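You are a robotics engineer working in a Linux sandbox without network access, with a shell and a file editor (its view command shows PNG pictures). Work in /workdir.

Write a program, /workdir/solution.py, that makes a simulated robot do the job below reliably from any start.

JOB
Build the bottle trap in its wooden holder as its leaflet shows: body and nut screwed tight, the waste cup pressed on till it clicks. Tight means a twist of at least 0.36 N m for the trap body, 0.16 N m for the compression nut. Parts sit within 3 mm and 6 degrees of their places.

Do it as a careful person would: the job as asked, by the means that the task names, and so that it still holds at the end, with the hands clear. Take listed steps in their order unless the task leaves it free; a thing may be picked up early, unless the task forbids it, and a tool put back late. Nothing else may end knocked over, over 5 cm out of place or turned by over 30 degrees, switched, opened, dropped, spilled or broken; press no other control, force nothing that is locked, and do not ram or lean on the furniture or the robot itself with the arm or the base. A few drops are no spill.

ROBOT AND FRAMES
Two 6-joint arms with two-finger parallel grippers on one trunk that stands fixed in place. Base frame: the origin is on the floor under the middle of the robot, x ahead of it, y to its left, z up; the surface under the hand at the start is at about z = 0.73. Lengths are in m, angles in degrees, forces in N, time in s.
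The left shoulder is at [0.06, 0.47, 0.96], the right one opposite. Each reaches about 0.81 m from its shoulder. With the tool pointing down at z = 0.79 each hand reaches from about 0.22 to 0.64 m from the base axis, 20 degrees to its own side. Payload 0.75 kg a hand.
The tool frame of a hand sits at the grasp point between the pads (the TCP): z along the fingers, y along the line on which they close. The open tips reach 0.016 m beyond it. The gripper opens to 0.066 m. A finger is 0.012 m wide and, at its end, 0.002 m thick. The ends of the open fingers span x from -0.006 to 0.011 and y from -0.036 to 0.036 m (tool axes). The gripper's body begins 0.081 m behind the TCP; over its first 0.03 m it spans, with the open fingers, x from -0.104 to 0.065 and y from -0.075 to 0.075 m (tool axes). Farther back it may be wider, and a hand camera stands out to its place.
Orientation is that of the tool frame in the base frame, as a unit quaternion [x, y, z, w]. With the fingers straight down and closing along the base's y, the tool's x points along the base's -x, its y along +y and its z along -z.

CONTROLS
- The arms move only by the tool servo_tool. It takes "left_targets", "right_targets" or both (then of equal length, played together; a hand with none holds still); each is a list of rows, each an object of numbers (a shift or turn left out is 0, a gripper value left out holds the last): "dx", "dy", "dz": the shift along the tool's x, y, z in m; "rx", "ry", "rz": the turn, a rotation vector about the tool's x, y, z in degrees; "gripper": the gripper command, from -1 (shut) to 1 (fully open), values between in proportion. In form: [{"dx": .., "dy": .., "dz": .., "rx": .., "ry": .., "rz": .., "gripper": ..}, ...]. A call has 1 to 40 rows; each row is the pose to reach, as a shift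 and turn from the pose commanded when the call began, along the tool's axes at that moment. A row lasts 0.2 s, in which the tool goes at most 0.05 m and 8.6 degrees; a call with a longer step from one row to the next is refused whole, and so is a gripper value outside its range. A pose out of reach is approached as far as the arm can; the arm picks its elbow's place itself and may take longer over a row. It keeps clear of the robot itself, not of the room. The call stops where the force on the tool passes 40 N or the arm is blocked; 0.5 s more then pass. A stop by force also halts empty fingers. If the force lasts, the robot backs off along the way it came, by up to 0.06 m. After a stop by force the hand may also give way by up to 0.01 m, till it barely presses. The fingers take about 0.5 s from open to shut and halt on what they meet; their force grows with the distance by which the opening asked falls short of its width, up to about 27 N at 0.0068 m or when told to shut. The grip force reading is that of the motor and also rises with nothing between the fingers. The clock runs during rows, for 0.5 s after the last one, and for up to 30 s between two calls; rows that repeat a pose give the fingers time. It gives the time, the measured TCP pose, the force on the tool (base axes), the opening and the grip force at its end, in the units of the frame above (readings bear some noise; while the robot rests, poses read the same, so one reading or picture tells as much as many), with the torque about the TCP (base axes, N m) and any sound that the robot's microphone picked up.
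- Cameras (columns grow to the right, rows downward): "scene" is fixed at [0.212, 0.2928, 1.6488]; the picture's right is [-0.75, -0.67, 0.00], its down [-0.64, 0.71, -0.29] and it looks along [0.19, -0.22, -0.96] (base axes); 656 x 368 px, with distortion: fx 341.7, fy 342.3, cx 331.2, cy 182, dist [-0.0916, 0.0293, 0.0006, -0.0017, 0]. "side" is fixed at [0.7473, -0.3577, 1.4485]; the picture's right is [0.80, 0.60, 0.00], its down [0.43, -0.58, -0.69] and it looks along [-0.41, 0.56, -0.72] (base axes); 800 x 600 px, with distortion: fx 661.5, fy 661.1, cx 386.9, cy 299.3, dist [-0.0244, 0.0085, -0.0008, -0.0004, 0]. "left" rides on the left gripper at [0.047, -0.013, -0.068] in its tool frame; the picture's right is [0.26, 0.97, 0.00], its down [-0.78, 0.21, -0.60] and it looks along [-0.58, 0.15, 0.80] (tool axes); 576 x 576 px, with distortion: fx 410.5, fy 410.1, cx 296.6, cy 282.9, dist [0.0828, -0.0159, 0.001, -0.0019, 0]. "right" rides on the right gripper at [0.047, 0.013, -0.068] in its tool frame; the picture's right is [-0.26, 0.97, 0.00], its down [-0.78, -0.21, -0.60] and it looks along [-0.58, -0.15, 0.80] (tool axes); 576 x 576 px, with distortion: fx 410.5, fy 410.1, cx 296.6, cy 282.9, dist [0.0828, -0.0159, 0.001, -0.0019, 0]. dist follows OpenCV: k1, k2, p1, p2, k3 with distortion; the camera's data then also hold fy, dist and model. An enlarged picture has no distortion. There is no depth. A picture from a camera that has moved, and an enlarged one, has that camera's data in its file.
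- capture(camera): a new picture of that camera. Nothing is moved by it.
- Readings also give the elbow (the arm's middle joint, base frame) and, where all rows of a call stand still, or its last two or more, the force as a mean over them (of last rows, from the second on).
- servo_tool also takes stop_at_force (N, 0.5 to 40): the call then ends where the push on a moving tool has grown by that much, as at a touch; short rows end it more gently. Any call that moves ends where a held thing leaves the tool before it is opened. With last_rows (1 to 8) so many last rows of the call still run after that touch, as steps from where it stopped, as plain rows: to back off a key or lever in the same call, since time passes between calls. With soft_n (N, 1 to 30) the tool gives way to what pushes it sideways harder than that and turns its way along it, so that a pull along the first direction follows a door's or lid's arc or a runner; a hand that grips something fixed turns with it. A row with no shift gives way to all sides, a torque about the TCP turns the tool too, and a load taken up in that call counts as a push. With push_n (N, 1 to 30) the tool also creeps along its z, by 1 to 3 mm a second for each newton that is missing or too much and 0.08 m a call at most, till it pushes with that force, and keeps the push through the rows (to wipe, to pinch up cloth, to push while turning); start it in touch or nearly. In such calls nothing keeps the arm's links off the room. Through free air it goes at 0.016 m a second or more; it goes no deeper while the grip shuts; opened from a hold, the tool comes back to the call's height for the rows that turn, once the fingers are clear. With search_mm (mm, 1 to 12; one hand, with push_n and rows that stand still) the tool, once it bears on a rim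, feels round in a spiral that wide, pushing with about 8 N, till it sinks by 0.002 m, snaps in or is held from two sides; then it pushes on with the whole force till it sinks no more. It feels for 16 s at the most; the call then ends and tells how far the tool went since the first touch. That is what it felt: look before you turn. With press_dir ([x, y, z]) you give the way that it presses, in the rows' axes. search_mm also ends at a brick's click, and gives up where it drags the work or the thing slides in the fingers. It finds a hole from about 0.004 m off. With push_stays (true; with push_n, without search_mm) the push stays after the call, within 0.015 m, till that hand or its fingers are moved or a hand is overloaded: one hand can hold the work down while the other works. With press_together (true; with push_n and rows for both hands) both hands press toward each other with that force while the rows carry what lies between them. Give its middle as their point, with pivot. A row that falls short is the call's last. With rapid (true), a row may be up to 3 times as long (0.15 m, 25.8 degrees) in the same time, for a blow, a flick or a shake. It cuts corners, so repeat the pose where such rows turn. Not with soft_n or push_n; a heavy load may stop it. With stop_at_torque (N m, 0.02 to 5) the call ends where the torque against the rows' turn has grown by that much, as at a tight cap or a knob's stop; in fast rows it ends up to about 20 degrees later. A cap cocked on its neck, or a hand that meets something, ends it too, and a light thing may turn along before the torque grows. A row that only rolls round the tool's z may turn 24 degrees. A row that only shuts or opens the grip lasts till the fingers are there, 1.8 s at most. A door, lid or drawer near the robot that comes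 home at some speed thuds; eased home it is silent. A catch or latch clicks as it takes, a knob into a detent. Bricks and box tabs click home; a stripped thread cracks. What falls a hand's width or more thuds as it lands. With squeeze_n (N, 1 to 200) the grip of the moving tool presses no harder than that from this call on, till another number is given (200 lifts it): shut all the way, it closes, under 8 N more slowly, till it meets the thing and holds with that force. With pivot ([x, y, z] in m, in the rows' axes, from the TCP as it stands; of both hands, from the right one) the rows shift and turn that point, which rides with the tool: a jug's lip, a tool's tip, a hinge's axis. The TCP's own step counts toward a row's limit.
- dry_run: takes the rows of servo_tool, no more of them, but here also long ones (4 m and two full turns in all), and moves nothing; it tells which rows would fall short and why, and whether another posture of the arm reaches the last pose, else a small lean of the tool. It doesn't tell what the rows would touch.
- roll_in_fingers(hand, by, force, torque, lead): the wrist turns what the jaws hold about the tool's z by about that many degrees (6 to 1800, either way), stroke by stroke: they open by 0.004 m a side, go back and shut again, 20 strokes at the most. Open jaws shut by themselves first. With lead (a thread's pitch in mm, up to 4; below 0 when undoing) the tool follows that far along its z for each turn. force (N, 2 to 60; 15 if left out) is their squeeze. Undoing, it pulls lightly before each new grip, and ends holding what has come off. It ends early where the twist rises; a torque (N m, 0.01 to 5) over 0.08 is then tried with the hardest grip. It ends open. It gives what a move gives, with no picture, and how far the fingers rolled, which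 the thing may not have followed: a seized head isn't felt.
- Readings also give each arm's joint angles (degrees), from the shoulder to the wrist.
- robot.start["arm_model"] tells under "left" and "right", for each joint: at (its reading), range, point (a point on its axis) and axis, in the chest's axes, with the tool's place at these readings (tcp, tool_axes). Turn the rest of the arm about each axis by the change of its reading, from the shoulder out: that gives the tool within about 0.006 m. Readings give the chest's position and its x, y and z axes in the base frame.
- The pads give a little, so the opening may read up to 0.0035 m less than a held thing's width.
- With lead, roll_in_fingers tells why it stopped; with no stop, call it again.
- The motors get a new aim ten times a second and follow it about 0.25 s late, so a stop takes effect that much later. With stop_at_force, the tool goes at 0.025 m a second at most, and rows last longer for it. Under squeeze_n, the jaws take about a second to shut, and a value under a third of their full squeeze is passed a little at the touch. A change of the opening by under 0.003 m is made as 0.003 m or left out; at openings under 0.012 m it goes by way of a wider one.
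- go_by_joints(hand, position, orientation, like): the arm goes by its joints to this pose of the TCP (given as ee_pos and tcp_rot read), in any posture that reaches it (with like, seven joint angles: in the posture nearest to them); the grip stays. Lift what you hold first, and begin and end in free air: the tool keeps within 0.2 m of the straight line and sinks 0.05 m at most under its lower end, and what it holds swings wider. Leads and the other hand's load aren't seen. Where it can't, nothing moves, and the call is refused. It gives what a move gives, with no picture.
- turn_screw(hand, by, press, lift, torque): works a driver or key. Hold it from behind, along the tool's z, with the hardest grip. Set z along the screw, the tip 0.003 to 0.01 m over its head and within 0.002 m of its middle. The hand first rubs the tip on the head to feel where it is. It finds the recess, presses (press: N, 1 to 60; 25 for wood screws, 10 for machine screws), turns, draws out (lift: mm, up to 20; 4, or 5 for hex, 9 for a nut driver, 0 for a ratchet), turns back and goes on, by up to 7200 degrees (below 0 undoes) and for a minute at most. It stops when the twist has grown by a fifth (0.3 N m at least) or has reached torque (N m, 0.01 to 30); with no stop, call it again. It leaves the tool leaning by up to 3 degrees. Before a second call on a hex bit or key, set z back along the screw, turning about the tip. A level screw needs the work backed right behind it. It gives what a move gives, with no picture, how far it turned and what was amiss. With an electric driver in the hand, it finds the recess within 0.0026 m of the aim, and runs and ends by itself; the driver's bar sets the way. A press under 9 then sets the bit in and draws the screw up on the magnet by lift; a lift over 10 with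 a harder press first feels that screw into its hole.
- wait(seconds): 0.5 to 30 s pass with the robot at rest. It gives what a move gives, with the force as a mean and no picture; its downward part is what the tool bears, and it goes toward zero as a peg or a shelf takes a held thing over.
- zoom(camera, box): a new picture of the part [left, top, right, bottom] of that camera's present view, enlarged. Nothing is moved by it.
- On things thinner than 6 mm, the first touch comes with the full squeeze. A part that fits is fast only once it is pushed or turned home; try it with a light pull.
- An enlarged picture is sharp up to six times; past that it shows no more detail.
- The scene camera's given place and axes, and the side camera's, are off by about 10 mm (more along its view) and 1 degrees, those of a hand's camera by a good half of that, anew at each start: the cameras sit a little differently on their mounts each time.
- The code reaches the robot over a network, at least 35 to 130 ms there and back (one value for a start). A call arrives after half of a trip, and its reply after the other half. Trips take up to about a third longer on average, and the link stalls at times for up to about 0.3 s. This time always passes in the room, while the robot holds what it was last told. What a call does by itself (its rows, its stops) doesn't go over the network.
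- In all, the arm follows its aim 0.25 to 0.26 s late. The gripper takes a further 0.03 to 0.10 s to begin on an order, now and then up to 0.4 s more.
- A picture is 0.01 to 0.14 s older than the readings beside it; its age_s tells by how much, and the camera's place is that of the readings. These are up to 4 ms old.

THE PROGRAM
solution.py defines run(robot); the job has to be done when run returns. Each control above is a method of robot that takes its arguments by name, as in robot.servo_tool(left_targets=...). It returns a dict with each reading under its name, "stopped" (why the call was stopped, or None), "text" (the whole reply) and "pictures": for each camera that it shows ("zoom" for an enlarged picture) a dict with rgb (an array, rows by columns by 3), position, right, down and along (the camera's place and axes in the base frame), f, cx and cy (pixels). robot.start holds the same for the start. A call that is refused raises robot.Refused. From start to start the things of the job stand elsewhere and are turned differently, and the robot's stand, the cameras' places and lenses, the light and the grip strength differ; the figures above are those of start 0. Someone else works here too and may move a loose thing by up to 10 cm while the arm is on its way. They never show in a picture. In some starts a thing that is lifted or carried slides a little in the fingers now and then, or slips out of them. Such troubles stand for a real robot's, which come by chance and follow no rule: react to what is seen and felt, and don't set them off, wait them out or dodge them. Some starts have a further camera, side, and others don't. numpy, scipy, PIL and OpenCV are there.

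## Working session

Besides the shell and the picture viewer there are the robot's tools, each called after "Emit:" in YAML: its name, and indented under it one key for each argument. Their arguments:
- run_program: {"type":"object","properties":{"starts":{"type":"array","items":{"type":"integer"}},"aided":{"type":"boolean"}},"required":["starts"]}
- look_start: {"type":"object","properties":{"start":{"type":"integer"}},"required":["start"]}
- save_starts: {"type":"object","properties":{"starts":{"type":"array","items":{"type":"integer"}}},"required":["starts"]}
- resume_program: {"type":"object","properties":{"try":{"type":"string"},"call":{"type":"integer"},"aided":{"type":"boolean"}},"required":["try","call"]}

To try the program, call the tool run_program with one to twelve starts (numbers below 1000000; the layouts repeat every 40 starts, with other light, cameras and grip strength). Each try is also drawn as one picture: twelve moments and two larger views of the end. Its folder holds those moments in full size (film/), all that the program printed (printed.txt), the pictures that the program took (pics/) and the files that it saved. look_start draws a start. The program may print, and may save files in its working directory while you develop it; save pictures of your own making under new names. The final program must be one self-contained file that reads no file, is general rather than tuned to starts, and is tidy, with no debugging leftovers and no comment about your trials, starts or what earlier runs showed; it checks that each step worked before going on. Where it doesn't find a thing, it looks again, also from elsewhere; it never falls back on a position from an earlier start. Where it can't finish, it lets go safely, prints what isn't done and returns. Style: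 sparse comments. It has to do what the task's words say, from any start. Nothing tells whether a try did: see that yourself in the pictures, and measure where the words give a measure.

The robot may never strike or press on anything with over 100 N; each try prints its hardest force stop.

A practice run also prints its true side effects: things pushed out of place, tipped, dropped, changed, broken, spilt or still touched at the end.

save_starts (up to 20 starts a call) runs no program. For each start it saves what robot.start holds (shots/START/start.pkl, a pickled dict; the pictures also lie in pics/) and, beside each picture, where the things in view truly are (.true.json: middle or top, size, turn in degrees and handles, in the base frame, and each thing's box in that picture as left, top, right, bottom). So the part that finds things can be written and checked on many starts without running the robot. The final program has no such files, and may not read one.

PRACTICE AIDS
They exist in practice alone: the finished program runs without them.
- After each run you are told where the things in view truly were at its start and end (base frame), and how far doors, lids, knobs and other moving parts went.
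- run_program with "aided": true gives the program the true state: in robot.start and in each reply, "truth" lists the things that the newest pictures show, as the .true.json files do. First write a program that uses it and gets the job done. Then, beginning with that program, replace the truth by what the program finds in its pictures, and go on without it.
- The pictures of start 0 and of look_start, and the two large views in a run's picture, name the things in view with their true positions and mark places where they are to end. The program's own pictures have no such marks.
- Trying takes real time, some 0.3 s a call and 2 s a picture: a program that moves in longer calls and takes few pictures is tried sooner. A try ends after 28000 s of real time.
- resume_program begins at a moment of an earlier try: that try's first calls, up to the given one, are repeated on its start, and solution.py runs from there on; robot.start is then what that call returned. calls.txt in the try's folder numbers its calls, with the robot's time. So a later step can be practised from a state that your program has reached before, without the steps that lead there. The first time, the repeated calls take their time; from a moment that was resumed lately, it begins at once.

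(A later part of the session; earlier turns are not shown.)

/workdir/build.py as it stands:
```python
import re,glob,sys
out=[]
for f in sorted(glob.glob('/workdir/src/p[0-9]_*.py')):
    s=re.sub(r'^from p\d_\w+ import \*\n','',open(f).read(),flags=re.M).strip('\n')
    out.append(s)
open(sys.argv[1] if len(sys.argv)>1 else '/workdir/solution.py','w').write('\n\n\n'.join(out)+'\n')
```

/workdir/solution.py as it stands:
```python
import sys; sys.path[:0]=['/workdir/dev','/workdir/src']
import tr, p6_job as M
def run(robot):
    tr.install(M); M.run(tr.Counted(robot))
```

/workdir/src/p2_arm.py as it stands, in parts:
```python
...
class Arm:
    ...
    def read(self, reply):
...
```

Emit:
run_program:
  starts: [47,49,50,51,53,54,55,56,57,58,59]

```text
start 47: the program ran to its end; ended at 1511 s after 862 calls; force stops 0; side effects: none; picture: runs/079_start47/film.png
truly, at the start (base frame, m): trap bowl middle [0.298, 0.042, 0.76], turned 98.0 degrees; bowl seal middle [0.319, -0.075, 0.746], turned -90.0 degrees; inlet tube middle [0.489, -0.339, 0.782], turned 46.0 degrees; tube seal middle [0.32, -0.155, 0.747], turned -90.0 degrees; basket strainer middle [0.391, 0.076, 0.744], turned -159.0 degrees; trap body middle [0.528, 0.05, 0.756], turned 3.0 degrees; compression nut middle [0.548, -0.074, 0.742], turned -68.0 degrees; waste cup middle [0.375, -0.275, 0.749], turned -36.0 degrees; soap tank middle [0.31, 0.21, 0.753], turned -90.0 degrees; drip dish middle [0.395, 0.21, 0.738], turned -90.0 degrees; seal rest middle [0.32, -0.11, 0.737], turned 0.0 degrees; bristle head middle [0.49, 0.21, 0.749], turned -90.0 degrees; tank cap middle [0.565, 0.21, 0.739], turned -90.0 degrees; tube stand middle [0.525, -0.235, 0.747],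 turned -90.0 degrees; trap leaflet middle [0.724, -0.103, 0.863], turned -94.0 degrees
truly, at the end (base frame, m): trap bowl middle [0.435, -0.11, 0.768], turned 147.0 degrees; bowl seal middle [0.435, -0.11, 0.784], turned -76.0 degrees; inlet tube middle [0.435, -0.109, 0.853], turned -13.0 degrees; tube seal middle [0.436, -0.11, 0.872], turned -75.0 degrees; basket strainer middle [0.435, -0.109, 0.929], turned -175.0 degrees; trap body middle [0.435, -0.121, 0.826], turned -91.0 degrees; compression nut middle [0.435, -0.11, 0.867], turned 63.0 degrees; waste cup middle [0.435, -0.109, 0.911], turned -57.0 degrees; plate divider middle [0.375, -0.68, 0.778], turned -90.0 degrees; plate divider middle [0.415, -0.68, 0.778], turned -90.0 degrees; plate divider middle [0.455, -0.68, 0.778], turned -90.0 degrees; green tea towel middle [0.401, 0.559, 0.754], its own corners [[0.395, 0.577, 0.733], [0.488, 0.449, 0.745], [0.32, 0.485, 0.733], [0.36, 0.693, 0.733]], 23% lying open; plate divider middle [0.495, -0.68, 0.778], turned -90.0 degrees; divider block middle [0.455, -0.68, 0.741], turned -90.0 degrees; plate divider middle [0.535, -0.68, 0.778], turned -90.0 degrees
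The trap is built.

start 49: the program did not end by itself; ended at 150 s after 60 calls; force stops 0; side effects: none; picture: runs/079_start49/film.png
truly, at the start (base frame, m): trap bowl middle [0.503, 0.309, 0.76], turned 82.0 degrees; bowl seal middle [0.301, 0.161, 0.746], turned -120.0 degrees; inlet tube middle [0.57, 0.063, 0.782], turned -179.0 degrees; tube seal middle [0.261, 0.092, 0.747], turned -120.0 degrees; basket strainer middle [0.433, 0.233, 0.744], turned -179.0 degrees; trap body middle [0.56, 0.16, 0.756], turned 141.0 degrees; compression nut middle [0.416, -0.076, 0.742], turned -172.0 degrees; waste cup middle [0.287, -0.077, 0.749], turned 73.0 degrees; bristle head middle [0.49, 0.41, 0.749], turned -90.0 degrees; drip dish middle [0.395, 0.41, 0.738], turned -90.0 degrees; soap tank middle [0.31, 0.41, 0.753], turned -90.0 degrees; tank cap middle [0.565, 0.41, 0.739], turned -90.0 degrees; tube stand middle [0.525, -0.035, 0.747], turned -90.0 degrees; seal rest middle [0.283, 0.131, 0.737], turned -30.0 degrees; trap leaflet middle [0.763, 0.178, 0.863], turned -95.0 degrees; green tea towel middle [0.401, 0.759, 0.754], its own corners [[0.395, 0.777, 0.733], [0.489, 0.649, 0.745], [0.32, 0.684, 0.733], [0.361, 0.892, 0.733]], 23% lying open
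truly, at the end (base frame, m): trap bowl middle [0.503, 0.309, 0.76], turned 82.0 degrees; bowl seal middle [0.301, 0.161, 0.746], turned -120.0 degrees; inlet tube middle [0.57, 0.063, 0.782], turned -179.0 degrees; tube seal middle [0.261, 0.092, 0.747], turned -120.0 degrees; basket strainer middle [0.433, 0.233, 0.744], turned -179.0 degrees; trap body middle [0.56, 0.16, 0.756], turned 141.0 degrees; compression nut middle [0.416, -0.076, 0.742], turned -172.0 degrees; waste cup middle [0.287, -0.077, 0.749], turned 73.0 degrees; tube stand middle [0.525, -0.035, 0.747], turned -90.0 degrees; seal rest middle [0.283, 0.131, 0.737], turned -30.0 degrees; trap leaflet middle [0.763, 0.178, 0.863], turned -95.0 degrees; green tea towel middle [0.401, 0.759, 0.754], its own corners [[0.395, 0.777, 0.733], [0.489, 0.649, 0.745], [0.32, 0.684, 0.733], [0.361, 0.892, 0.733]], 23% lying open; bristle head middle [0.49, 0.41, 0.749], turned -90.0 degrees; drip dish middle [0.395, 0.41, 0.738], turned -90.0 degrees; tank cap middle [0.565, 0.41, 0.739], turned -90.0 degrees; soap tank middle [0.31, 0.41, 0.753], turned -90.0 degrees

start 50: the program ran to its end; ended at 1547 s after 902 calls; force stops 0; side effects: none; picture: runs/079_start50/film.png
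truly, at the start (base frame, m): trap bowl middle [0.56, -0.007, 0.76], turned -120.0 degrees; bowl seal middle [0.3, 0.019, 0.746], turned -110.0 degrees; inlet tube middle [0.265, -0.163, 0.782], turned -175.0 degrees; tube seal middle [0.273, -0.056, 0.747], turned -110.0 degrees; basket strainer middle [0.341, 0.207, 0.744], turned -70.0 degrees; trap body middle [0.548, 0.141, 0.756], turned 117.0 degrees; compression nut middle [0.399, -0.093, 0.742], turned -156.0 degrees; waste cup middle [0.39, -0.2, 0.749], turned -14.0 degrees; seal rest middle [0.288, -0.014, 0.737], turned -20.0 degrees; soap tank middle [0.31, 0.31, 0.753], turned -90.0 degrees; tube stand middle [0.525, -0.135, 0.747], turned -90.0 degrees; drip dish middle [0.395, 0.31, 0.738], turned -90.0 degrees; bristle head middle [0.49, 0.31, 0.749], turned -90.0 degrees; tank cap middle [0.565, 0.31, 0.739], turned -90.0 degrees; plate divider middle [0.375, -0.58, 0.778], turned -90.0 degrees; plate divider middle [0.415, -0.58, 0.778], turned -90.0 degrees
truly, at the end (base frame, m): trap bowl middle [0.435, -0.01, 0.768], turned -153.0 degrees; bowl seal middle [0.435, -0.01, 0.784], turned -143.0 degrees; inlet tube middle [0.435, -0.009, 0.853], turned 113.0 degrees; tube seal middle [0.434, -0.009, 0.872], turned -69.0 degrees; basket strainer middle [0.435, -0.01, 0.929], turned -160.0 degrees; trap body middle [0.434, -0.022, 0.826], turned -93.0 degrees; compression nut middle [0.435, -0.01, 0.867], turned -37.0 degrees; waste cup middle [0.435, -0.009, 0.911], turned -74.0 degrees; plate divider middle [0.375, -0.58, 0.778], turned -90.0 degrees; plate divider middle [0.415, -0.58, 0.778], turned -90.0 degrees; green tea towel middle [0.401, 0.659, 0.754], its own corners [[0.395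, 0.677, 0.733], [0.489, 0.549, 0.745], [0.32, 0.584, 0.733], [0.361, 0.792, 0.733]], 23% lying open; plate divider middle [0.455, -0.58, 0.778], turned -90.0 degrees; plate divider middle [0.495, -0.58, 0.778], turned -90.0 degrees; divider block middle [0.455, -0.58, 0.741], turned -90.0 degrees; plate divider middle [0.535, -0.58, 0.778], turned -90.0 degrees
The trap is built.

start 51: the program did not end by itself; ended at 175 s after 66 calls; force stops 0; side effects: none; picture: runs/079_start51/film.png
truly, at the start (base frame, m): trap bowl middle [0.464, 0.061, 0.76], turned -81.0 degrees; bowl seal middle [0.372, -0.203, 0.746], turned -76.0 degrees; inlet tube middle [0.578, -0.17, 0.782], turned -26.0 degrees; tube seal middle [0.391, -0.28, 0.747], turned -76.0 degrees; basket strainer middle [0.348, -0.008, 0.744], turned -13.0 degrees; trap body middle [0.623, 0.082, 0.756], turned -152.0 degrees; compression nut middle [0.609, -0.311, 0.742], turned 9.0 degrees; waste cup middle [0.596, -0.035, 0.749], turned -69.0 degrees; soap tank middle [0.36, 0.21, 0.753], turned -90.0 degrees; seal rest middle [0.38, -0.237, 0.737], turned 14.0 degrees; tube stand middle [0.524, -0.218, 0.747], turned -100.0 degrees; drip dish middle [0.445, 0.21, 0.738], turned -90.0 degrees; bristle head middle [0.54, 0.21, 0.749], turned -90.0 degrees; plate divider middle [0.425, -0.68, 0.778], turned -90.0 degrees; plate divider middle [0.505, -0.68, 0.778], turned -90.0 degrees; plate divider middle [0.545, -0.68, 0.778], turned -90.0 degrees
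truly, at the end (base frame, m): trap bowl middle [0.464, 0.061, 0.76], turned -81.0 degrees; bowl seal middle [0.372, -0.203, 0.746], turned -76.0 degrees; inlet tube middle [0.578, -0.17, 0.782], turned -26.0 degrees; tube seal middle [0.391, -0.28, 0.747], turned -76.0 degrees; basket strainer middle [0.348, -0.008, 0.744], turned -13.0 degrees; trap body middle [0.623, 0.082, 0.756], turned -152.0 degrees; compression nut middle [0.609, -0.311, 0.742], turned 9.0 degrees; waste cup middle [0.596, -0.035, 0.749], turned -69.0 degrees; tube stand middle [0.524, -0.218, 0.747], turned -100.0 degrees; seal rest middle [0.38, -0.237, 0.737], turned 14.0 degrees; drip dish middle [0.445, 0.21, 0.738], turned -90.0 degrees; bristle head middle [0.54, 0.21, 0.749], turned -90.0 degrees; trap leaflet middle [0.816, -0.091, 0.863], turned -86.0 degrees; soap tank middle [0.36, 0.21, 0.753], turned -90.0 degrees; tank cap middle [0.615, 0.21, 0.739], turned -90.0 degrees; green tea towel middle [0.451, 0.559, 0.754], its own corners [[0.445, 0.577, 0.733], [0.539, 0.449, 0.745], [0.37, 0.484, 0.733], [0.411, 0.692, 0.733]], 23% lying open

start 53: the program ran to its end; ended at 1461 s after 827 calls; force stops 0; side effects: none; picture: runs/079_start53/film.png
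truly, at the start (base frame, m): trap bowl middle [0.313, 0.09, 0.76], turned -17.0 degrees; bowl seal middle [0.281, -0.022, 0.746], turned -81.0 degrees; inlet tube middle [0.447, -0.277, 0.782], turned -180.0 degrees; tube seal middle [0.294, -0.101, 0.747], turned -81.0 degrees; basket strainer middle [0.403, 0.003, 0.744], turned 67.0 degrees; trap body middle [0.536, 0.05, 0.756], turned 108.0 degrees; compression nut middle [0.581, -0.114, 0.742], turned 50.0 degrees; waste cup middle [0.339, -0.25, 0.749], turned 134.0 degrees; soap tank middle [0.31, 0.21, 0.753], turned -90.0 degrees; drip dish middle [0.395, 0.21, 0.738], turned -90.0 degrees; seal rest middle [0.287, -0.056, 0.737], turned 9.0 degrees; bristle head middle [0.49, 0.21, 0.749], turned -90.0 degrees; tube stand middle [0.525, -0.235, 0.747], turned -90.0 degrees; tank cap middle [0.565, 0.21, 0.739], turned -90.0 degrees
truly, at the end (base frame, m): trap bowl middle [0.435, -0.11, 0.768], turned -94.0 degrees; bowl seal middle [0.435, -0.11, 0.784], turned 161.0 degrees; inlet tube middle [0.436, -0.11, 0.853], turned -173.0 degrees; tube seal middle [0.436, -0.11, 0.872], turned -163.0 degrees; basket strainer middle [0.436, -0.11, 0.929], turned 57.0 degrees; trap body middle [0.435, -0.122, 0.826], turned -90.0 degrees; compression nut middle [0.435, -0.11, 0.867], turned -105.0 degrees; waste cup middle [0.436, -0.11, 0.911], turned -127.0 degrees; plate divider middle [0.375, -0.68, 0.778], turned -90.0 degrees; plate divider middle [0.415, -0.68, 0.778], turned -90.0 degrees; plate divider middle [0.455, -0.68, 0.778], turned -90.0 degrees; green tea towel middle [0.401, 0.559, 0.754], its own corners [[0.395, 0.577, 0.733], [0.489, 0.449, 0.745], [0.32, 0.484, 0.733], [0.361, 0.692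, 0.733]], 23% lying open; plate divider middle [0.495, -0.68, 0.778], turned -90.0 degrees; divider block middle [0.455, -0.68, 0.741], turned -90.0 degrees; plate divider middle [0.535, -0.68, 0.778], turned -90.0 degrees
The trap is built.

start 54: the program did not end by itself; ended at 118 s after 56 calls; force stops 0; side effects: none; picture: runs/079_start54/film.png
truly, at the start (base frame, m): trap bowl middle [0.576, 0.095, 0.76], turned -44.0 degrees; bowl seal middle [0.312, -0.027, 0.746], turned -92.0 degrees; inlet tube middle [0.326, -0.329, 0.782], turned -57.0 degrees; tube seal middle [0.31, -0.107, 0.747], turned -92.0 degrees; basket strainer middle [0.362, 0.106, 0.744], turned 73.0 degrees; trap body middle [0.613, -0.073, 0.756], turned 146.0 degrees; compression nut middle [0.658, -0.275, 0.742], turned -36.0 degrees; waste cup middle [0.427, -0.229, 0.749], turned -90.0 degrees; soap tank middle [0.36, 0.21, 0.753], turned -90.0 degrees; drip dish middle [0.445, 0.21, 0.738], turned -90.0 degrees; seal rest middle [0.311, -0.062, 0.737], turned -2.0 degrees; tube stand middle [0.575, -0.235, 0.747], turned -90.0 degrees; bristle head middle [0.54, 0.21, 0.749], turned -90.0 degrees; tank cap middle [0.615, 0.21, 0.739], turned -90.0 degrees
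truly, at the end (base frame, m): trap bowl middle [0.576, 0.095, 0.76], turned -44.0 degrees; bowl seal middle [0.312, -0.027, 0.746], turned -92.0 degrees; inlet tube middle [0.326, -0.329, 0.782], turned -57.0 degrees; tube seal middle [0.31, -0.107, 0.747], turned -92.0 degrees; basket strainer middle [0.362, 0.106, 0.744], turned 73.0 degrees; trap body middle [0.613, -0.073, 0.756], turned 146.0 degrees; compression nut middle [0.658, -0.275, 0.742], turned -36.0 degrees; waste cup middle [0.427, -0.229, 0.749], turned -90.0 degrees; tube stand middle [0.575, -0.235, 0.747], turned -90.0 degrees; trap leaflet middle [0.814, -0.105, 0.863], turned -90.0 degrees; seal rest middle [0.311, -0.062, 0.737], turned -2.0 degrees; green tea towel middle [0.451, 0.559, 0.754], its own corners [[0.445, 0.577, 0.733], [0.539, 0.449, 0.745], [0.37, 0.484, 0.733], [0.411, 0.692, 0.733]], 23% lying open; bristle head middle [0.54, 0.21, 0.749], turned -90.0 degrees; tank cap middle [0.615, 0.21, 0.739], turned -90.0 degrees; drip dish middle [0.445, 0.21, 0.738], turned -90.0 degrees

start 55: the program ran to its end; ended at 1544 s after 909 calls; force stops 0; side effects: none; picture: runs/079_start55/film.png
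truly, at the start (base frame, m): trap bowl middle [0.341, 0.298, 0.76], turned -128.0 degrees; bowl seal middle [0.343, 0.197, 0.746], turned -97.0 degrees; inlet tube middle [0.434, 0.051, 0.79], turned 6.0 degrees; tube seal middle [0.334, 0.118, 0.747], turned -97.0 degrees; basket strainer middle [0.601, 0.223, 0.744], turned -159.0 degrees; trap body middle [0.566, 0.129, 0.758], turned -174.0 degrees; compression nut middle [0.401, -0.055, 0.742], turned 65.0 degrees; waste cup middle [0.608, 0.044, 0.749], turned 96.0 degrees; soap tank middle [0.36, 0.41, 0.753], turned -90.0 degrees; drip dish middle [0.445, 0.41, 0.738], turned -90.0 degrees; seal rest middle [0.339, 0.163, 0.737], turned -7.0 degrees; tube stand middle [0.575, -0.035, 0.747], turned -90.0 degrees; bristle head middle [0.54, 0.41, 0.749], turned -90.0 degrees; tank cap middle [0.615, 0.41, 0.739], turned -90.0 degrees
truly, at the end (base frame, m): trap bowl middle [0.485, 0.09, 0.768], turned -34.0 degrees; bowl seal middle [0.486, 0.09, 0.784], turned 0.0 degrees; inlet tube middle [0.485, 0.091, 0.853], turned 66.0 degrees; tube seal middle [0.485, 0.091, 0.872], turned -5.0 degrees; basket strainer middle [0.484, 0.092, 0.929], turned -159.0 degrees; trap body middle [0.485, 0.078, 0.826], turned -91.0 degrees; compression nut middle [0.485, 0.09, 0.867], turned -93.0 degrees; waste cup middle [0.485, 0.091, 0.911], turned 63.0 degrees; plate divider middle [0.425, -0.48, 0.778], turned -90.0 degrees; green tea towel middle [0.451, 0.759, 0.754], its own corners [[0.445, 0.777, 0.733], [0.539, 0.649, 0.745], [0.37, 0.684, 0.733], [0.411, 0.892, 0.733]], 23% lying open; plate divider middle [0.465, -0.48, 0.778], turned -90.0 degrees; soap tank middle [0.36, 0.41, 0.753], turned -90.0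 degrees; plate divider middle [0.505, -0.48, 0.778], turned -90.0 degrees
The trap is built.

start 56: the program ran to its end; ended at 1369 s after 921 calls; force stops 0; side effects: none; picture: runs/079_start56/film.png
truly, at the start (base frame, m): trap bowl middle [0.509, 0.148, 0.76], turned 122.0 degrees; bowl seal middle [0.33, 0.05, 0.746], turned -97.0 degrees; inlet tube middle [0.573, -0.02, 0.782], turned 70.0 degrees; tube seal middle [0.32, -0.029, 0.747], turned -97.0 degrees; basket strainer middle [0.303, 0.15, 0.744], turned 77.0 degrees; trap body middle [0.455, -0.155, 0.756], turned 130.0 degrees; compression nut middle [0.438, -0.274, 0.742], turned 176.0 degrees; waste cup middle [0.318, -0.191, 0.749], turned 6.0 degrees; seal rest middle [0.326, 0.015, 0.737], turned -7.0 degrees; soap tank middle [0.36, 0.26, 0.753], turned -90.0 degrees; drip dish middle [0.445, 0.26, 0.738], turned -90.0 degrees; tube stand middle [0.575, -0.185, 0.747], turned -90.0 degrees; bristle head middle [0.54, 0.26, 0.749], turned -90.0 degrees
truly, at the end (base frame, m): trap bowl middle [0.485, -0.06, 0.768], turned 27.0 degrees; bowl seal middle [0.486, -0.06, 0.784], turned -126.0 degrees; inlet tube middle [0.485, -0.06, 0.853], turned 67.0 degrees; tube seal middle [0.485, -0.061, 0.872], turned -139.0 degrees; basket strainer middle [0.486, -0.06, 0.929], turned 28.0 degrees; trap body middle [0.485, -0.072, 0.826], turned -91.0 degrees; compression nut middle [0.485, -0.06, 0.867], turned -69.0 degrees; waste cup middle [0.485, -0.06, 0.911], turned -74.0 degrees; plate divider middle [0.425, -0.63, 0.778], turned -90.0 degrees; plate divider middle [0.465, -0.63, 0.778], turned -90.0 degrees; green tea towel middle [0.451, 0.609, 0.754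], its own corners [[0.445, 0.627, 0.733], [0.539, 0.499, 0.745], [0.37, 0.534, 0.733], [0.411, 0.742, 0.733]], 23% lying open; plate divider middle [0.505, -0.63, 0.778], turned -90.0 degrees; divider block middle [0.505, -0.63, 0.741], turned -90.0 degrees; plate divider middle [0.545, -0.63, 0.778], turned -90.0 degrees
The trap is built.

start 57: the program ran to its end; ended at 1494 s after 893 calls; force stops 0; side effects: none; picture: runs/079_start57/film.png
truly, at the start (base frame, m): trap bowl middle [0.415, 0.207, 0.76], turned -78.0 degrees; bowl seal middle [0.334, 0.07, 0.746], turned -90.0 degrees; inlet tube middle [0.308, -0.112, 0.782], turned -111.0 degrees; tube seal middle [0.334, -0.01, 0.747], turned -90.0 degrees; basket strainer middle [0.611, 0.058, 0.744], turned 2.0 degrees; trap body middle [0.622, 0.201, 0.756], turned 126.0 degrees; compression nut middle [0.448, -0.073, 0.742], turned -156.0 degrees; waste cup middle [0.32, 0.171, 0.749], turned 135.0 degrees; seal rest middle [0.334, 0.035, 0.737], turned 0.0 degrees; tube stand middle [0.575, -0.085, 0.747], turned -90.0 degrees; soap tank middle [0.36, 0.36, 0.753], turned -90.0 degrees; plate divider middle [0.425, -0.53, 0.778], turned -90.0 degrees; plate divider middle [0.465, -0.53, 0.778], turned -90.0 degrees; plate divider middle [0.505, -0.53, 0.778], turned -90.0 degrees; plate divider middle [0.545, -0.53, 0.778], turned -90.0 degrees; drip dish middle [0.445, 0.36, 0.738], turned -90.0 degrees
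truly, at the end (base frame, m): trap bowl middle [0.485, 0.04, 0.768], turned -153.0 degrees; bowl seal middle [0.486, 0.04, 0.784], turned -28.0 degrees; inlet tube middle [0.486, 0.04, 0.853], turned -101.0 degrees; tube seal middle [0.486, 0.04, 0.872], turned -132.0 degrees; basket strainer middle [0.487, 0.04, 0.929], turned 83.0 degrees; trap body middle [0.485, 0.029, 0.826], turned -92.0 degrees; compression nut middle [0.485, 0.04, 0.867], turned -47.0 degrees; waste cup middle [0.486, 0.04, 0.911], turned 65.0 degrees; plate divider middle [0.425, -0.53, 0.778], turned -90.0 degrees; green tea towel middle [0.451, 0.709, 0.754], its own corners [[0.445, 0.727, 0.733], [0.539, 0.599, 0.745], [0.37, 0.634, 0.733], [0.411, 0.842, 0.733]], 23% lying open; plate divider middle [0.465, -0.53, 0.778], turned -90.0 degrees; plate divider middle [0.505, -0.53, 0.778], turned -90.0 degrees
Trouble: the body is not where it was
The trap is built.

start 58: the program did not end by itself; ended at 260 s after 84 calls; force stops 0; side effects: none; picture: runs/079_start58/film.png
truly, at the start (base frame, m): trap bowl middle [0.361, 0.153, 0.76], turned -20.0 degrees; bowl seal middle [0.271, 0.113, 0.746], turned -93.0 degrees; inlet tube middle [0.449, -0.11, 0.782], turned 81.0 degrees; tube seal middle [0.266, 0.033, 0.747], turned -93.0 degrees; basket strainer middle [0.277, -0.069, 0.744], turned -39.0 degrees; trap body middle [0.551, 0.257, 0.756], turned -77.0 degrees; compression nut middle [0.607, 0.057, 0.742], turned 163.0 degrees; waste cup middle [0.369, -0.066, 0.749], turned -111.0 degrees; seal rest middle [0.269, 0.078, 0.737], turned -3.0 degrees; tube stand middle [0.525, -0.035, 0.747], turned -90.0 degrees; soap tank middle [0.31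, 0.41, 0.753], turned -90.0 degrees; drip dish middle [0.395, 0.41, 0.738], turned -90.0 degrees; bristle head middle [0.49, 0.41, 0.749], turned -90.0 degrees
truly, at the end (base frame, m): trap bowl middle [0.361, 0.153, 0.76], turned -20.0 degrees; bowl seal middle [0.271, 0.113, 0.746], turned -93.0 degrees; inlet tube middle [0.449, -0.11, 0.782], turned 81.0 degrees; tube seal middle [0.266, 0.033, 0.747], turned -93.0 degrees; basket strainer middle [0.277, -0.069, 0.744], turned -39.0 degrees; trap body middle [0.551, 0.257, 0.756], turned -77.0 degrees; compression nut middle [0.607, 0.057, 0.742], turned 163.0 degrees; waste cup middle [0.369, -0.066, 0.749], turned -111.0 degrees; plate divider middle [0.375, -0.48, 0.778], turned -90.0 degrees; green tea towel middle [0.401, 0.759, 0.754], its own corners [[0.395, 0.777, 0.733], [0.488, 0.649, 0.745], [0.32, 0.685, 0.733], [0.36, 0.893, 0.733]], 23% lying open; plate divider middle [0.415, -0.48, 0.778], turned -90.0 degrees; soap tank middle [0.31, 0.41, 0.753], turned -90.0 degrees; plate divider middle [0.455, -0.48, 0.778], turned -90.0 degrees; plate divider middle [0.495, -0.48, 0.778], turned -90.0 degrees; divider block middle [0.455, -0.48, 0.741], turned -90.0 degrees; drip dish middle [0.395, 0.41, 0.738], turned -90.0 degrees

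start 59: the program did not end by itself; ended at 201 s after 80 calls; force stops 0; side effects: none; picture: runs/079_start59/film.png
truly, at the start (base frame, m): trap bowl middle [0.549, 0.053, 0.76], turned 40.0 degrees; bowl seal middle [0.319, 0.158, 0.746], turned -93.0 degrees; inlet tube middle [0.403, 0.015, 0.782], turned 66.0 degrees; tube seal middle [0.315, 0.078, 0.747], turned -93.0 degrees; basket strainer middle [0.367, 0.303, 0.744], turned 76.0 degrees; trap body middle [0.541, 0.238, 0.756], turned -127.0 degrees; compression nut middle [0.432, -0.079, 0.742], turned -119.0 degrees; waste cup middle [0.306, -0.041, 0.749], turned 124.0 degrees; drip dish middle [0.395, 0.41, 0.738], turned -90.0 degrees; bristle head middle [0.49, 0.41, 0.749], turned -90.0 degrees; soap tank middle [0.31, 0.41, 0.753], turned -90.0 degrees; tank cap middle [0.565, 0.41, 0.739], turned -90.0 degrees; seal rest middle [0.317, 0.123, 0.737], turned -3.0 degrees; tube stand middle [0.525, -0.035, 0.747], turned -90.0 degrees; trap leaflet middle [0.774, 0.09, 0.863], turned -90.0 degrees
truly, at the end (base frame, m): trap bowl middle [0.549, 0.053, 0.76], turned 40.0 degrees; bowl seal middle [0.319, 0.158, 0.746], turned -93.0 degrees; inlet tube middle [0.403, 0.015, 0.782], turned 66.0 degrees; tube seal middle [0.315, 0.078, 0.747], turned -93.0 degrees; basket strainer middle [0.367, 0.303, 0.744], turned 76.0 degrees; trap body middle [0.541, 0.238, 0.756], turned -127.0 degrees; compression nut middle [0.432, -0.079, 0.742], turned -119.0 degrees; waste cup middle [0.306, -0.041, 0.749], turned 124.0 degrees; seal rest middle [0.317, 0.123, 0.737], turned -3.0 degrees; tube stand middle [0.525, -0.035, 0.747], turned -90.0 degrees; trap leaflet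 middle [0.774, 0.09, 0.863], turned -90.0 degrees; green tea towel middle [0.401, 0.759, 0.754], its own corners [[0.395, 0.777, 0.733], [0.489, 0.649, 0.745], [0.32, 0.684, 0.733], [0.361, 0.892, 0.733]], 23% lying open; soap tank middle [0.31, 0.41, 0.753], turned -90.0 degrees; drip dish middle [0.395, 0.41, 0.738], turned -90.0 degrees; bristle head middle [0.49, 0.41, 0.749], turned -90.0 degrees; tank cap middle [0.565, 0.41, 0.739], turned -90.0 degrees
```

```bash
cd /workdir; for s in 49 51 54 58 59; do echo "== $s"; ls runs/079_start$s | head -20 | tr '\n' ' '; echo; cat runs/079_start$s/printed.txt | tail; tail -3 runs/079_start$s/log.txt | cut -c1-200; tail -3 runs/079_start$s/calls.txt; done; free -g; nproc; df -h /workdir /tmp; cat /sys/fs/cgroup/memory.max /sys/fs/cgroup/memory.peak /sys/fs/cgroup/memory.events 2>/dev/null
```

```text
== 49
calls.txt film film.png log.txt moves.pkl pics printed.txt solution.py 
calibrated left rms [3. 8. 4. 2. 1. 1.] /10 off [ 0.1  0.4 -0.3 -5.2 -2.8  2. ] stand [-23.5 -12.6   0. ] -1.9 cam [ 0.   0.3 -0.2] t=96 c=45
58 141.2 s servo_tool
59 141.3 s capture
60 150.3 s servo_tool
== 51
calls.txt film film.png log.txt moves.pkl pics printed.txt solution.py 
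calibrated left rms [2. 2. 2. 1. 1. 1.] /10 off [-0.   0.1 -0.   1.9  1.2  0.1] stand [-0.9 -9.2  3.9] -0.0 cam [0.1 0.1 0. ] t=100 c=46
64 168.1 s servo_tool
65 168.1 s capture
66 174.7 s servo_tool
== 54
calls.txt film film.png log.txt moves.pkl pics printed.txt solution.py 
calibrated left rms [1. 2. 3. 1. 1. 0.] /10 off [-0.   0.2  0.3  4.1  0.6 -0.1] stand [ 12.6 -15.    2.2] 0.9 cam [ 0.1 -0.3  0.1] t=82 c=44
54 116.8 s servo_tool
55 117.7 s servo_tool
56 117.8 s capture
== 58
cal.pkl calls.txt film film.png log.txt moves.pkl pics printed.txt solution.py 
calibrated left rms [2. 1. 2. 1. 1. 1.] /10 off [ 0.1 -0.3  0.  -0.1  0.2 -0.3] stand [23.8  0.3  1. ] -1.1 cam [ 0.1 -0.1 -0.2] t=104 c=46
calibrated right rms [3. 8. 9. 2. 1. 1.] /10 off [ 0.1  0.3  0.2 -4.7 -1.3 -0.1] stand [-1.1 -2.8  4.2] -2.7 cam [ 0.1 -0.   0. ] t=229 c=79
checkpoint cal call 79
82 239.4 s zoom
83 250.4 s zoom
84 260.0 s zoom
== 59
calls.txt film film.png log.txt moves.pkl pics printed.txt solution.py 
calibrated left rms [1. 2. 3. 1. 1. 1.] /10 off [-0.  -0.1  0.2  4.   0.1  0.1] stand [-6.9  3.5  1.3] 0.5 cam [ 0.1 -0.2 -0.1] t=106 c=49
78 196.3 s capture
79 200.4 s servo_tool
80 201.3 s servo_tool
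               total        used        free      shared  buff/cache   available
Mem:               3           0           3           0           0           3
Swap:              0           0           0
2
Filesystem      Size  Used Avail Use% Mounted on
/dev/vda        252G  9.5G   72G  12% /
/dev/vda        252G  9.5G   72G  12% /
```

Emit:
run_program:
  starts: [49,51,54]

```text
start 49: the program ran to its end; ended at 1258 s after 811 calls; force stops 0; side effects: none; picture: runs/080_start49/film.png
truly, at the start (base frame, m): trap bowl middle [0.503, 0.309, 0.76], turned 82.0 degrees; bowl seal middle [0.301, 0.161, 0.746], turned -120.0 degrees; inlet tube middle [0.57, 0.063, 0.782], turned -179.0 degrees; tube seal middle [0.261, 0.092, 0.747], turned -120.0 degrees; basket strainer middle [0.433, 0.233, 0.744], turned -179.0 degrees; trap body middle [0.56, 0.16, 0.756], turned 141.0 degrees; compression nut middle [0.416, -0.076, 0.742], turned -172.0 degrees; waste cup middle [0.287, -0.077, 0.749], turned 73.0 degrees; bristle head middle [0.49, 0.41, 0.749], turned -90.0 degrees; drip dish middle [0.395, 0.41, 0.738], turned -90.0 degrees; soap tank middle [0.31, 0.41, 0.753], turned -90.0 degrees; tank cap middle [0.565, 0.41, 0.739], turned -90.0 degrees; tube stand middle [0.525, -0.035, 0.747], turned -90.0 degrees; seal rest middle [0.283, 0.131, 0.737], turned -30.0 degrees; trap leaflet middle [0.763, 0.178, 0.863], turned -95.0 degrees; green tea towel middle [0.401, 0.759, 0.754], its own corners [[0.395, 0.777, 0.733], [0.489, 0.649, 0.745], [0.32, 0.684, 0.733], [0.361, 0.892, 0.733]], 23% lying open
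truly, at the end (base frame, m): trap bowl middle [0.435, 0.09, 0.768], turned 26.0 degrees; bowl seal middle [0.434, 0.09, 0.784], turned -40.0 degrees; inlet tube middle [0.435, 0.09, 0.853], turned -170.0 degrees; tube seal middle [0.435, 0.09, 0.872], turned -23.0 degrees; basket strainer middle [0.435, 0.089, 0.929], turned 158.0 degrees; trap body middle [0.436, 0.079, 0.826], turned -88.0 degrees; compression nut middle [0.435, 0.09, 0.867], turned 24.0 degrees; waste cup middle [0.435, 0.09, 0.911], turned 103.0 degrees; plate divider middle [0.375, -0.48, 0.778], turned -90.0 degrees; green tea towel middle [0.401, 0.759, 0.754], its own corners [[0.395, 0.777, 0.733], [0.489, 0.649, 0.745], [0.32, 0.684, 0.733], [0.361, 0.892, 0.733]], 23% lying open; plate divider middle [0.415, -0.48, 0.778], turned -90.0 degrees; plate divider middle [0.455, -0.48, 0.778], turned -90.0 degrees; soap tank middle [0.31, 0.41, 0.753], turned -90.0 degrees; plate divider middle [0.495, -0.48, 0.778], turned -90.0 degrees; divider block middle [0.455, -0.48, 0.741], turned -90.0 degrees
The trap is built.

start 51: the program ran to its end; ended at 1334 s after 844 calls; force stops 0; side effects: none; picture: runs/080_start51/film.png
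truly, at the start (base frame, m): trap bowl middle [0.464, 0.061, 0.76], turned -81.0 degrees; bowl seal middle [0.372, -0.203, 0.746], turned -76.0 degrees; inlet tube middle [0.578, -0.17, 0.782], turned -26.0 degrees; tube seal middle [0.391, -0.28, 0.747], turned -76.0 degrees; basket strainer middle [0.348, -0.008, 0.744], turned -13.0 degrees; trap body middle [0.623, 0.082, 0.756], turned -152.0 degrees; compression nut middle [0.609, -0.311, 0.742], turned 9.0 degrees; waste cup middle [0.596, -0.035, 0.749], turned -69.0 degrees; soap tank middle [0.36, 0.21, 0.753], turned -90.0 degrees; seal rest middle [0.38, -0.237, 0.737], turned 14.0 degrees; tube stand middle [0.524, -0.218, 0.747], turned -100.0 degrees; drip dish middle [0.445, 0.21, 0.738], turned -90.0 degrees; bristle head middle [0.54, 0.21, 0.749], turned -90.0 degrees; plate divider middle [0.425, -0.68, 0.778], turned -90.0 degrees; plate divider middle [0.505, -0.68, 0.778], turned -90.0 degrees; plate divider middle [0.545, -0.68, 0.778], turned -90.0 degrees
truly, at the end (base frame, m): trap bowl middle [0.485, -0.11, 0.768], turned -153.0 degrees; bowl seal middle [0.485, -0.11, 0.784], turned -161.0 degrees; inlet tube middle [0.485, -0.111, 0.853], turned -28.0 degrees; tube seal middle [0.485, -0.11, 0.872], turned 132.0 degrees; basket strainer middle [0.484, -0.111, 0.929], turned -23.0 degrees; trap body middle [0.484, -0.121, 0.826], turned -95.0 degrees; compression nut middle [0.485, -0.11, 0.867], turned -141.0 degrees; waste cup middle [0.485, -0.111, 0.911], turned -112.0 degrees; plate divider middle [0.425, -0.68, 0.778], turned -90.0 degrees; green tea towel middle [0.451, 0.559, 0.754], its own corners [[0.445, 0.577, 0.733], [0.539, 0.449, 0.745], [0.37, 0.484, 0.733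], [0.411, 0.692, 0.733]], 23% lying open; divider block middle [0.505, -0.68, 0.741], turned -90.0 degrees; plate divider middle [0.545, -0.68, 0.778], turned -90.0 degrees
The trap is built.

start 54: the program ran to its end; ended at 1360 s after 922 calls; force stops 0; side effects: none; picture: runs/080_start54/film.png
truly, at the start (base frame, m): trap bowl middle [0.576, 0.095, 0.76], turned -44.0 degrees; bowl seal middle [0.312, -0.027, 0.746], turned -92.0 degrees; inlet tube middle [0.326, -0.329, 0.782], turned -57.0 degrees; tube seal middle [0.31, -0.107, 0.747], turned -92.0 degrees; basket strainer middle [0.362, 0.106, 0.744], turned 73.0 degrees; trap body middle [0.613, -0.073, 0.756], turned 146.0 degrees; compression nut middle [0.658, -0.275, 0.742], turned -36.0 degrees; waste cup middle [0.427, -0.229, 0.749], turned -90.0 degrees; soap tank middle [0.36, 0.21, 0.753], turned -90.0 degrees; drip dish middle [0.445, 0.21, 0.738], turned -90.0 degrees; seal rest middle [0.311, -0.062, 0.737], turned -2.0 degrees; tube stand middle [0.575, -0.235, 0.747], turned -90.0 degrees; bristle head middle [0.54, 0.21, 0.749], turned -90.0 degrees; tank cap middle [0.615, 0.21, 0.739], turned -90.0 degrees
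truly, at the end (base frame, m): trap bowl middle [0.485, -0.11, 0.768], turned -153.0 degrees; bowl seal middle [0.485, -0.109, 0.784], turned -118.0 degrees; inlet tube middle [0.484, -0.11, 0.853], turned -109.0 degrees; tube seal middle [0.484, -0.11, 0.872], turned -169.0 degrees; basket strainer middle [0.484, -0.11, 0.929], turned 24.0 degrees; trap body middle [0.485, -0.122, 0.826], turned -88.0 degrees; compression nut middle [0.485, -0.11, 0.867], turned 173.0 degrees; waste cup middle [0.484, -0.11, 0.911], turned -140.0 degrees; plate divider middle [0.425, -0.68, 0.778], turned -90.0 degrees; plate divider middle [0.465, -0.68, 0.778], turned -90.0 degrees; green tea towel middle [0.451, 0.559, 0.754], its own corners [[0.445, 0.577, 0.733], [0.539, 0.449, 0.745], [0.37, 0.484, 0.733], [0.411, 0.692, 0.733]], 23% lying open; plate divider middle [0.505, -0.68, 0.778], turned -90.0 degrees; divider block middle [0.505, -0.68, 0.741], turned -90.0 degrees; plate divider middle [0.545, -0.68, 0.778], turned -90.0 degrees
Trouble: the left arm was stopped: stopped in row 9 (left hand): the held thing left the tool; the commanded pose is now the measured one
The trap is built.
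```

```bash
cd /workdir; cut -c1-120 runs/080_start49/mem.txt; tail -2 runs/080_start5?/mem.txt | cut -c1-100; ls runs/080_start51/ | head; ls runs/080_start51/pics | wc -l
```

```text
before import (31, 31, 14) after (107, 104, 51)
1 (116, 106, 50) go_by_joints sync __init__ __init__ __init__ __init__ run
16 (318, 252, 193) servo_tool send follow go calibrate prepare persist
40 (318, 311, 251) servo_tool send relax calibrate prepare persist run
42 (331, 331, 271) servo_tool send follow go calibrate prepare persist
45 (376, 276, 216) servo_tool send follow go park go calibrate
80 (376, 256, 196) zoom overview survey locate fit_part persist <genexpr>
120 (376, 257, 196) servo_tool send follow line steer settle insert
160 (376, 279, 218) servo_tool send follow line steer lower take
200 (376, 279, 218) zoom look see spot take pick carry
240 (376, 279, 218) servo_tool send follow line steer lower take
280 (376, 279, 218) servo_tool send follow wind screw tighten fit_part
320 (376, 279, 218) servo_tool send follow wind screw tighten fit_part
360 (376, 279, 218) servo_tool send follow go take screw tighten
400 (376, 279, 218) servo_tool send follow go take pick carry
440 (376, 279, 218) servo_tool send relax grip release carry fit_part
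480 (376, 279, 218) servo_tool send follow line steer settle insert
520 (376, 279, 218) servo_tool send relax check_load pick carry fit_part
560 (376, 279, 218) servo_tool send follow wind screw tighten fit_part
600 (376, 279, 218) servo_tool send relax grip screw tighten fit_part
640 (376, 279, 218) servo_tool send follow line steer settle screw
680 (376, 279, 218) servo_tool send follow line steer lower take
720 (376, 279, 218) zoom look see check_load insert carry fit_part
760 (376, 279, 218) zoom overview survey locate fit_part persist <genexpr>
800 (376, 279, 218) servo_tool send follow line steer lower feel_in
calls.txt
film
film.png
mem.txt
pics
printed.txt
solution.py
406tail: option used in invalid context -- 2
```

```bash
cd /workdir; python t27.py 'range(3)' 2>&1 | cut -c1-260; python build.py; python -c "import ast;ast.parse(open('solution.py').read())"; (while true; do free -m | awk '/Mem/{print $3}'; sleep 5; done > /tmp/free.log 2>&1 & echo $! > /tmp/free.pid)
```

```text
0 5.7 miss set() {} bowl 0.74/0.39 bowl seal 0.96/0.37 body 0.77/0.66 tube 0.78/0.49 tube seal 0.88/0.42 nut 0.75/0.40 cup 0.85/0.49 strainer 0.92/0.64
1 5.4 miss set() {} bowl 0.77/0.33 bowl seal 0.93/0.52 body 0.79/0.68 tube 0.80/0.44 tube seal 0.84/0.35 nut 0.80/0.34 cup 0.83/0.45 strainer 0.92/0.50
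2 4.9 miss set() {} bowl 0.73/0.31 bowl seal 0.91/0.34 body 0.75/0.34 tube 0.83/0.50 tube seal 0.87/0.37 nut 0.77/0.45 cup 0.86/0.45 strainer 0.90/0.53
```

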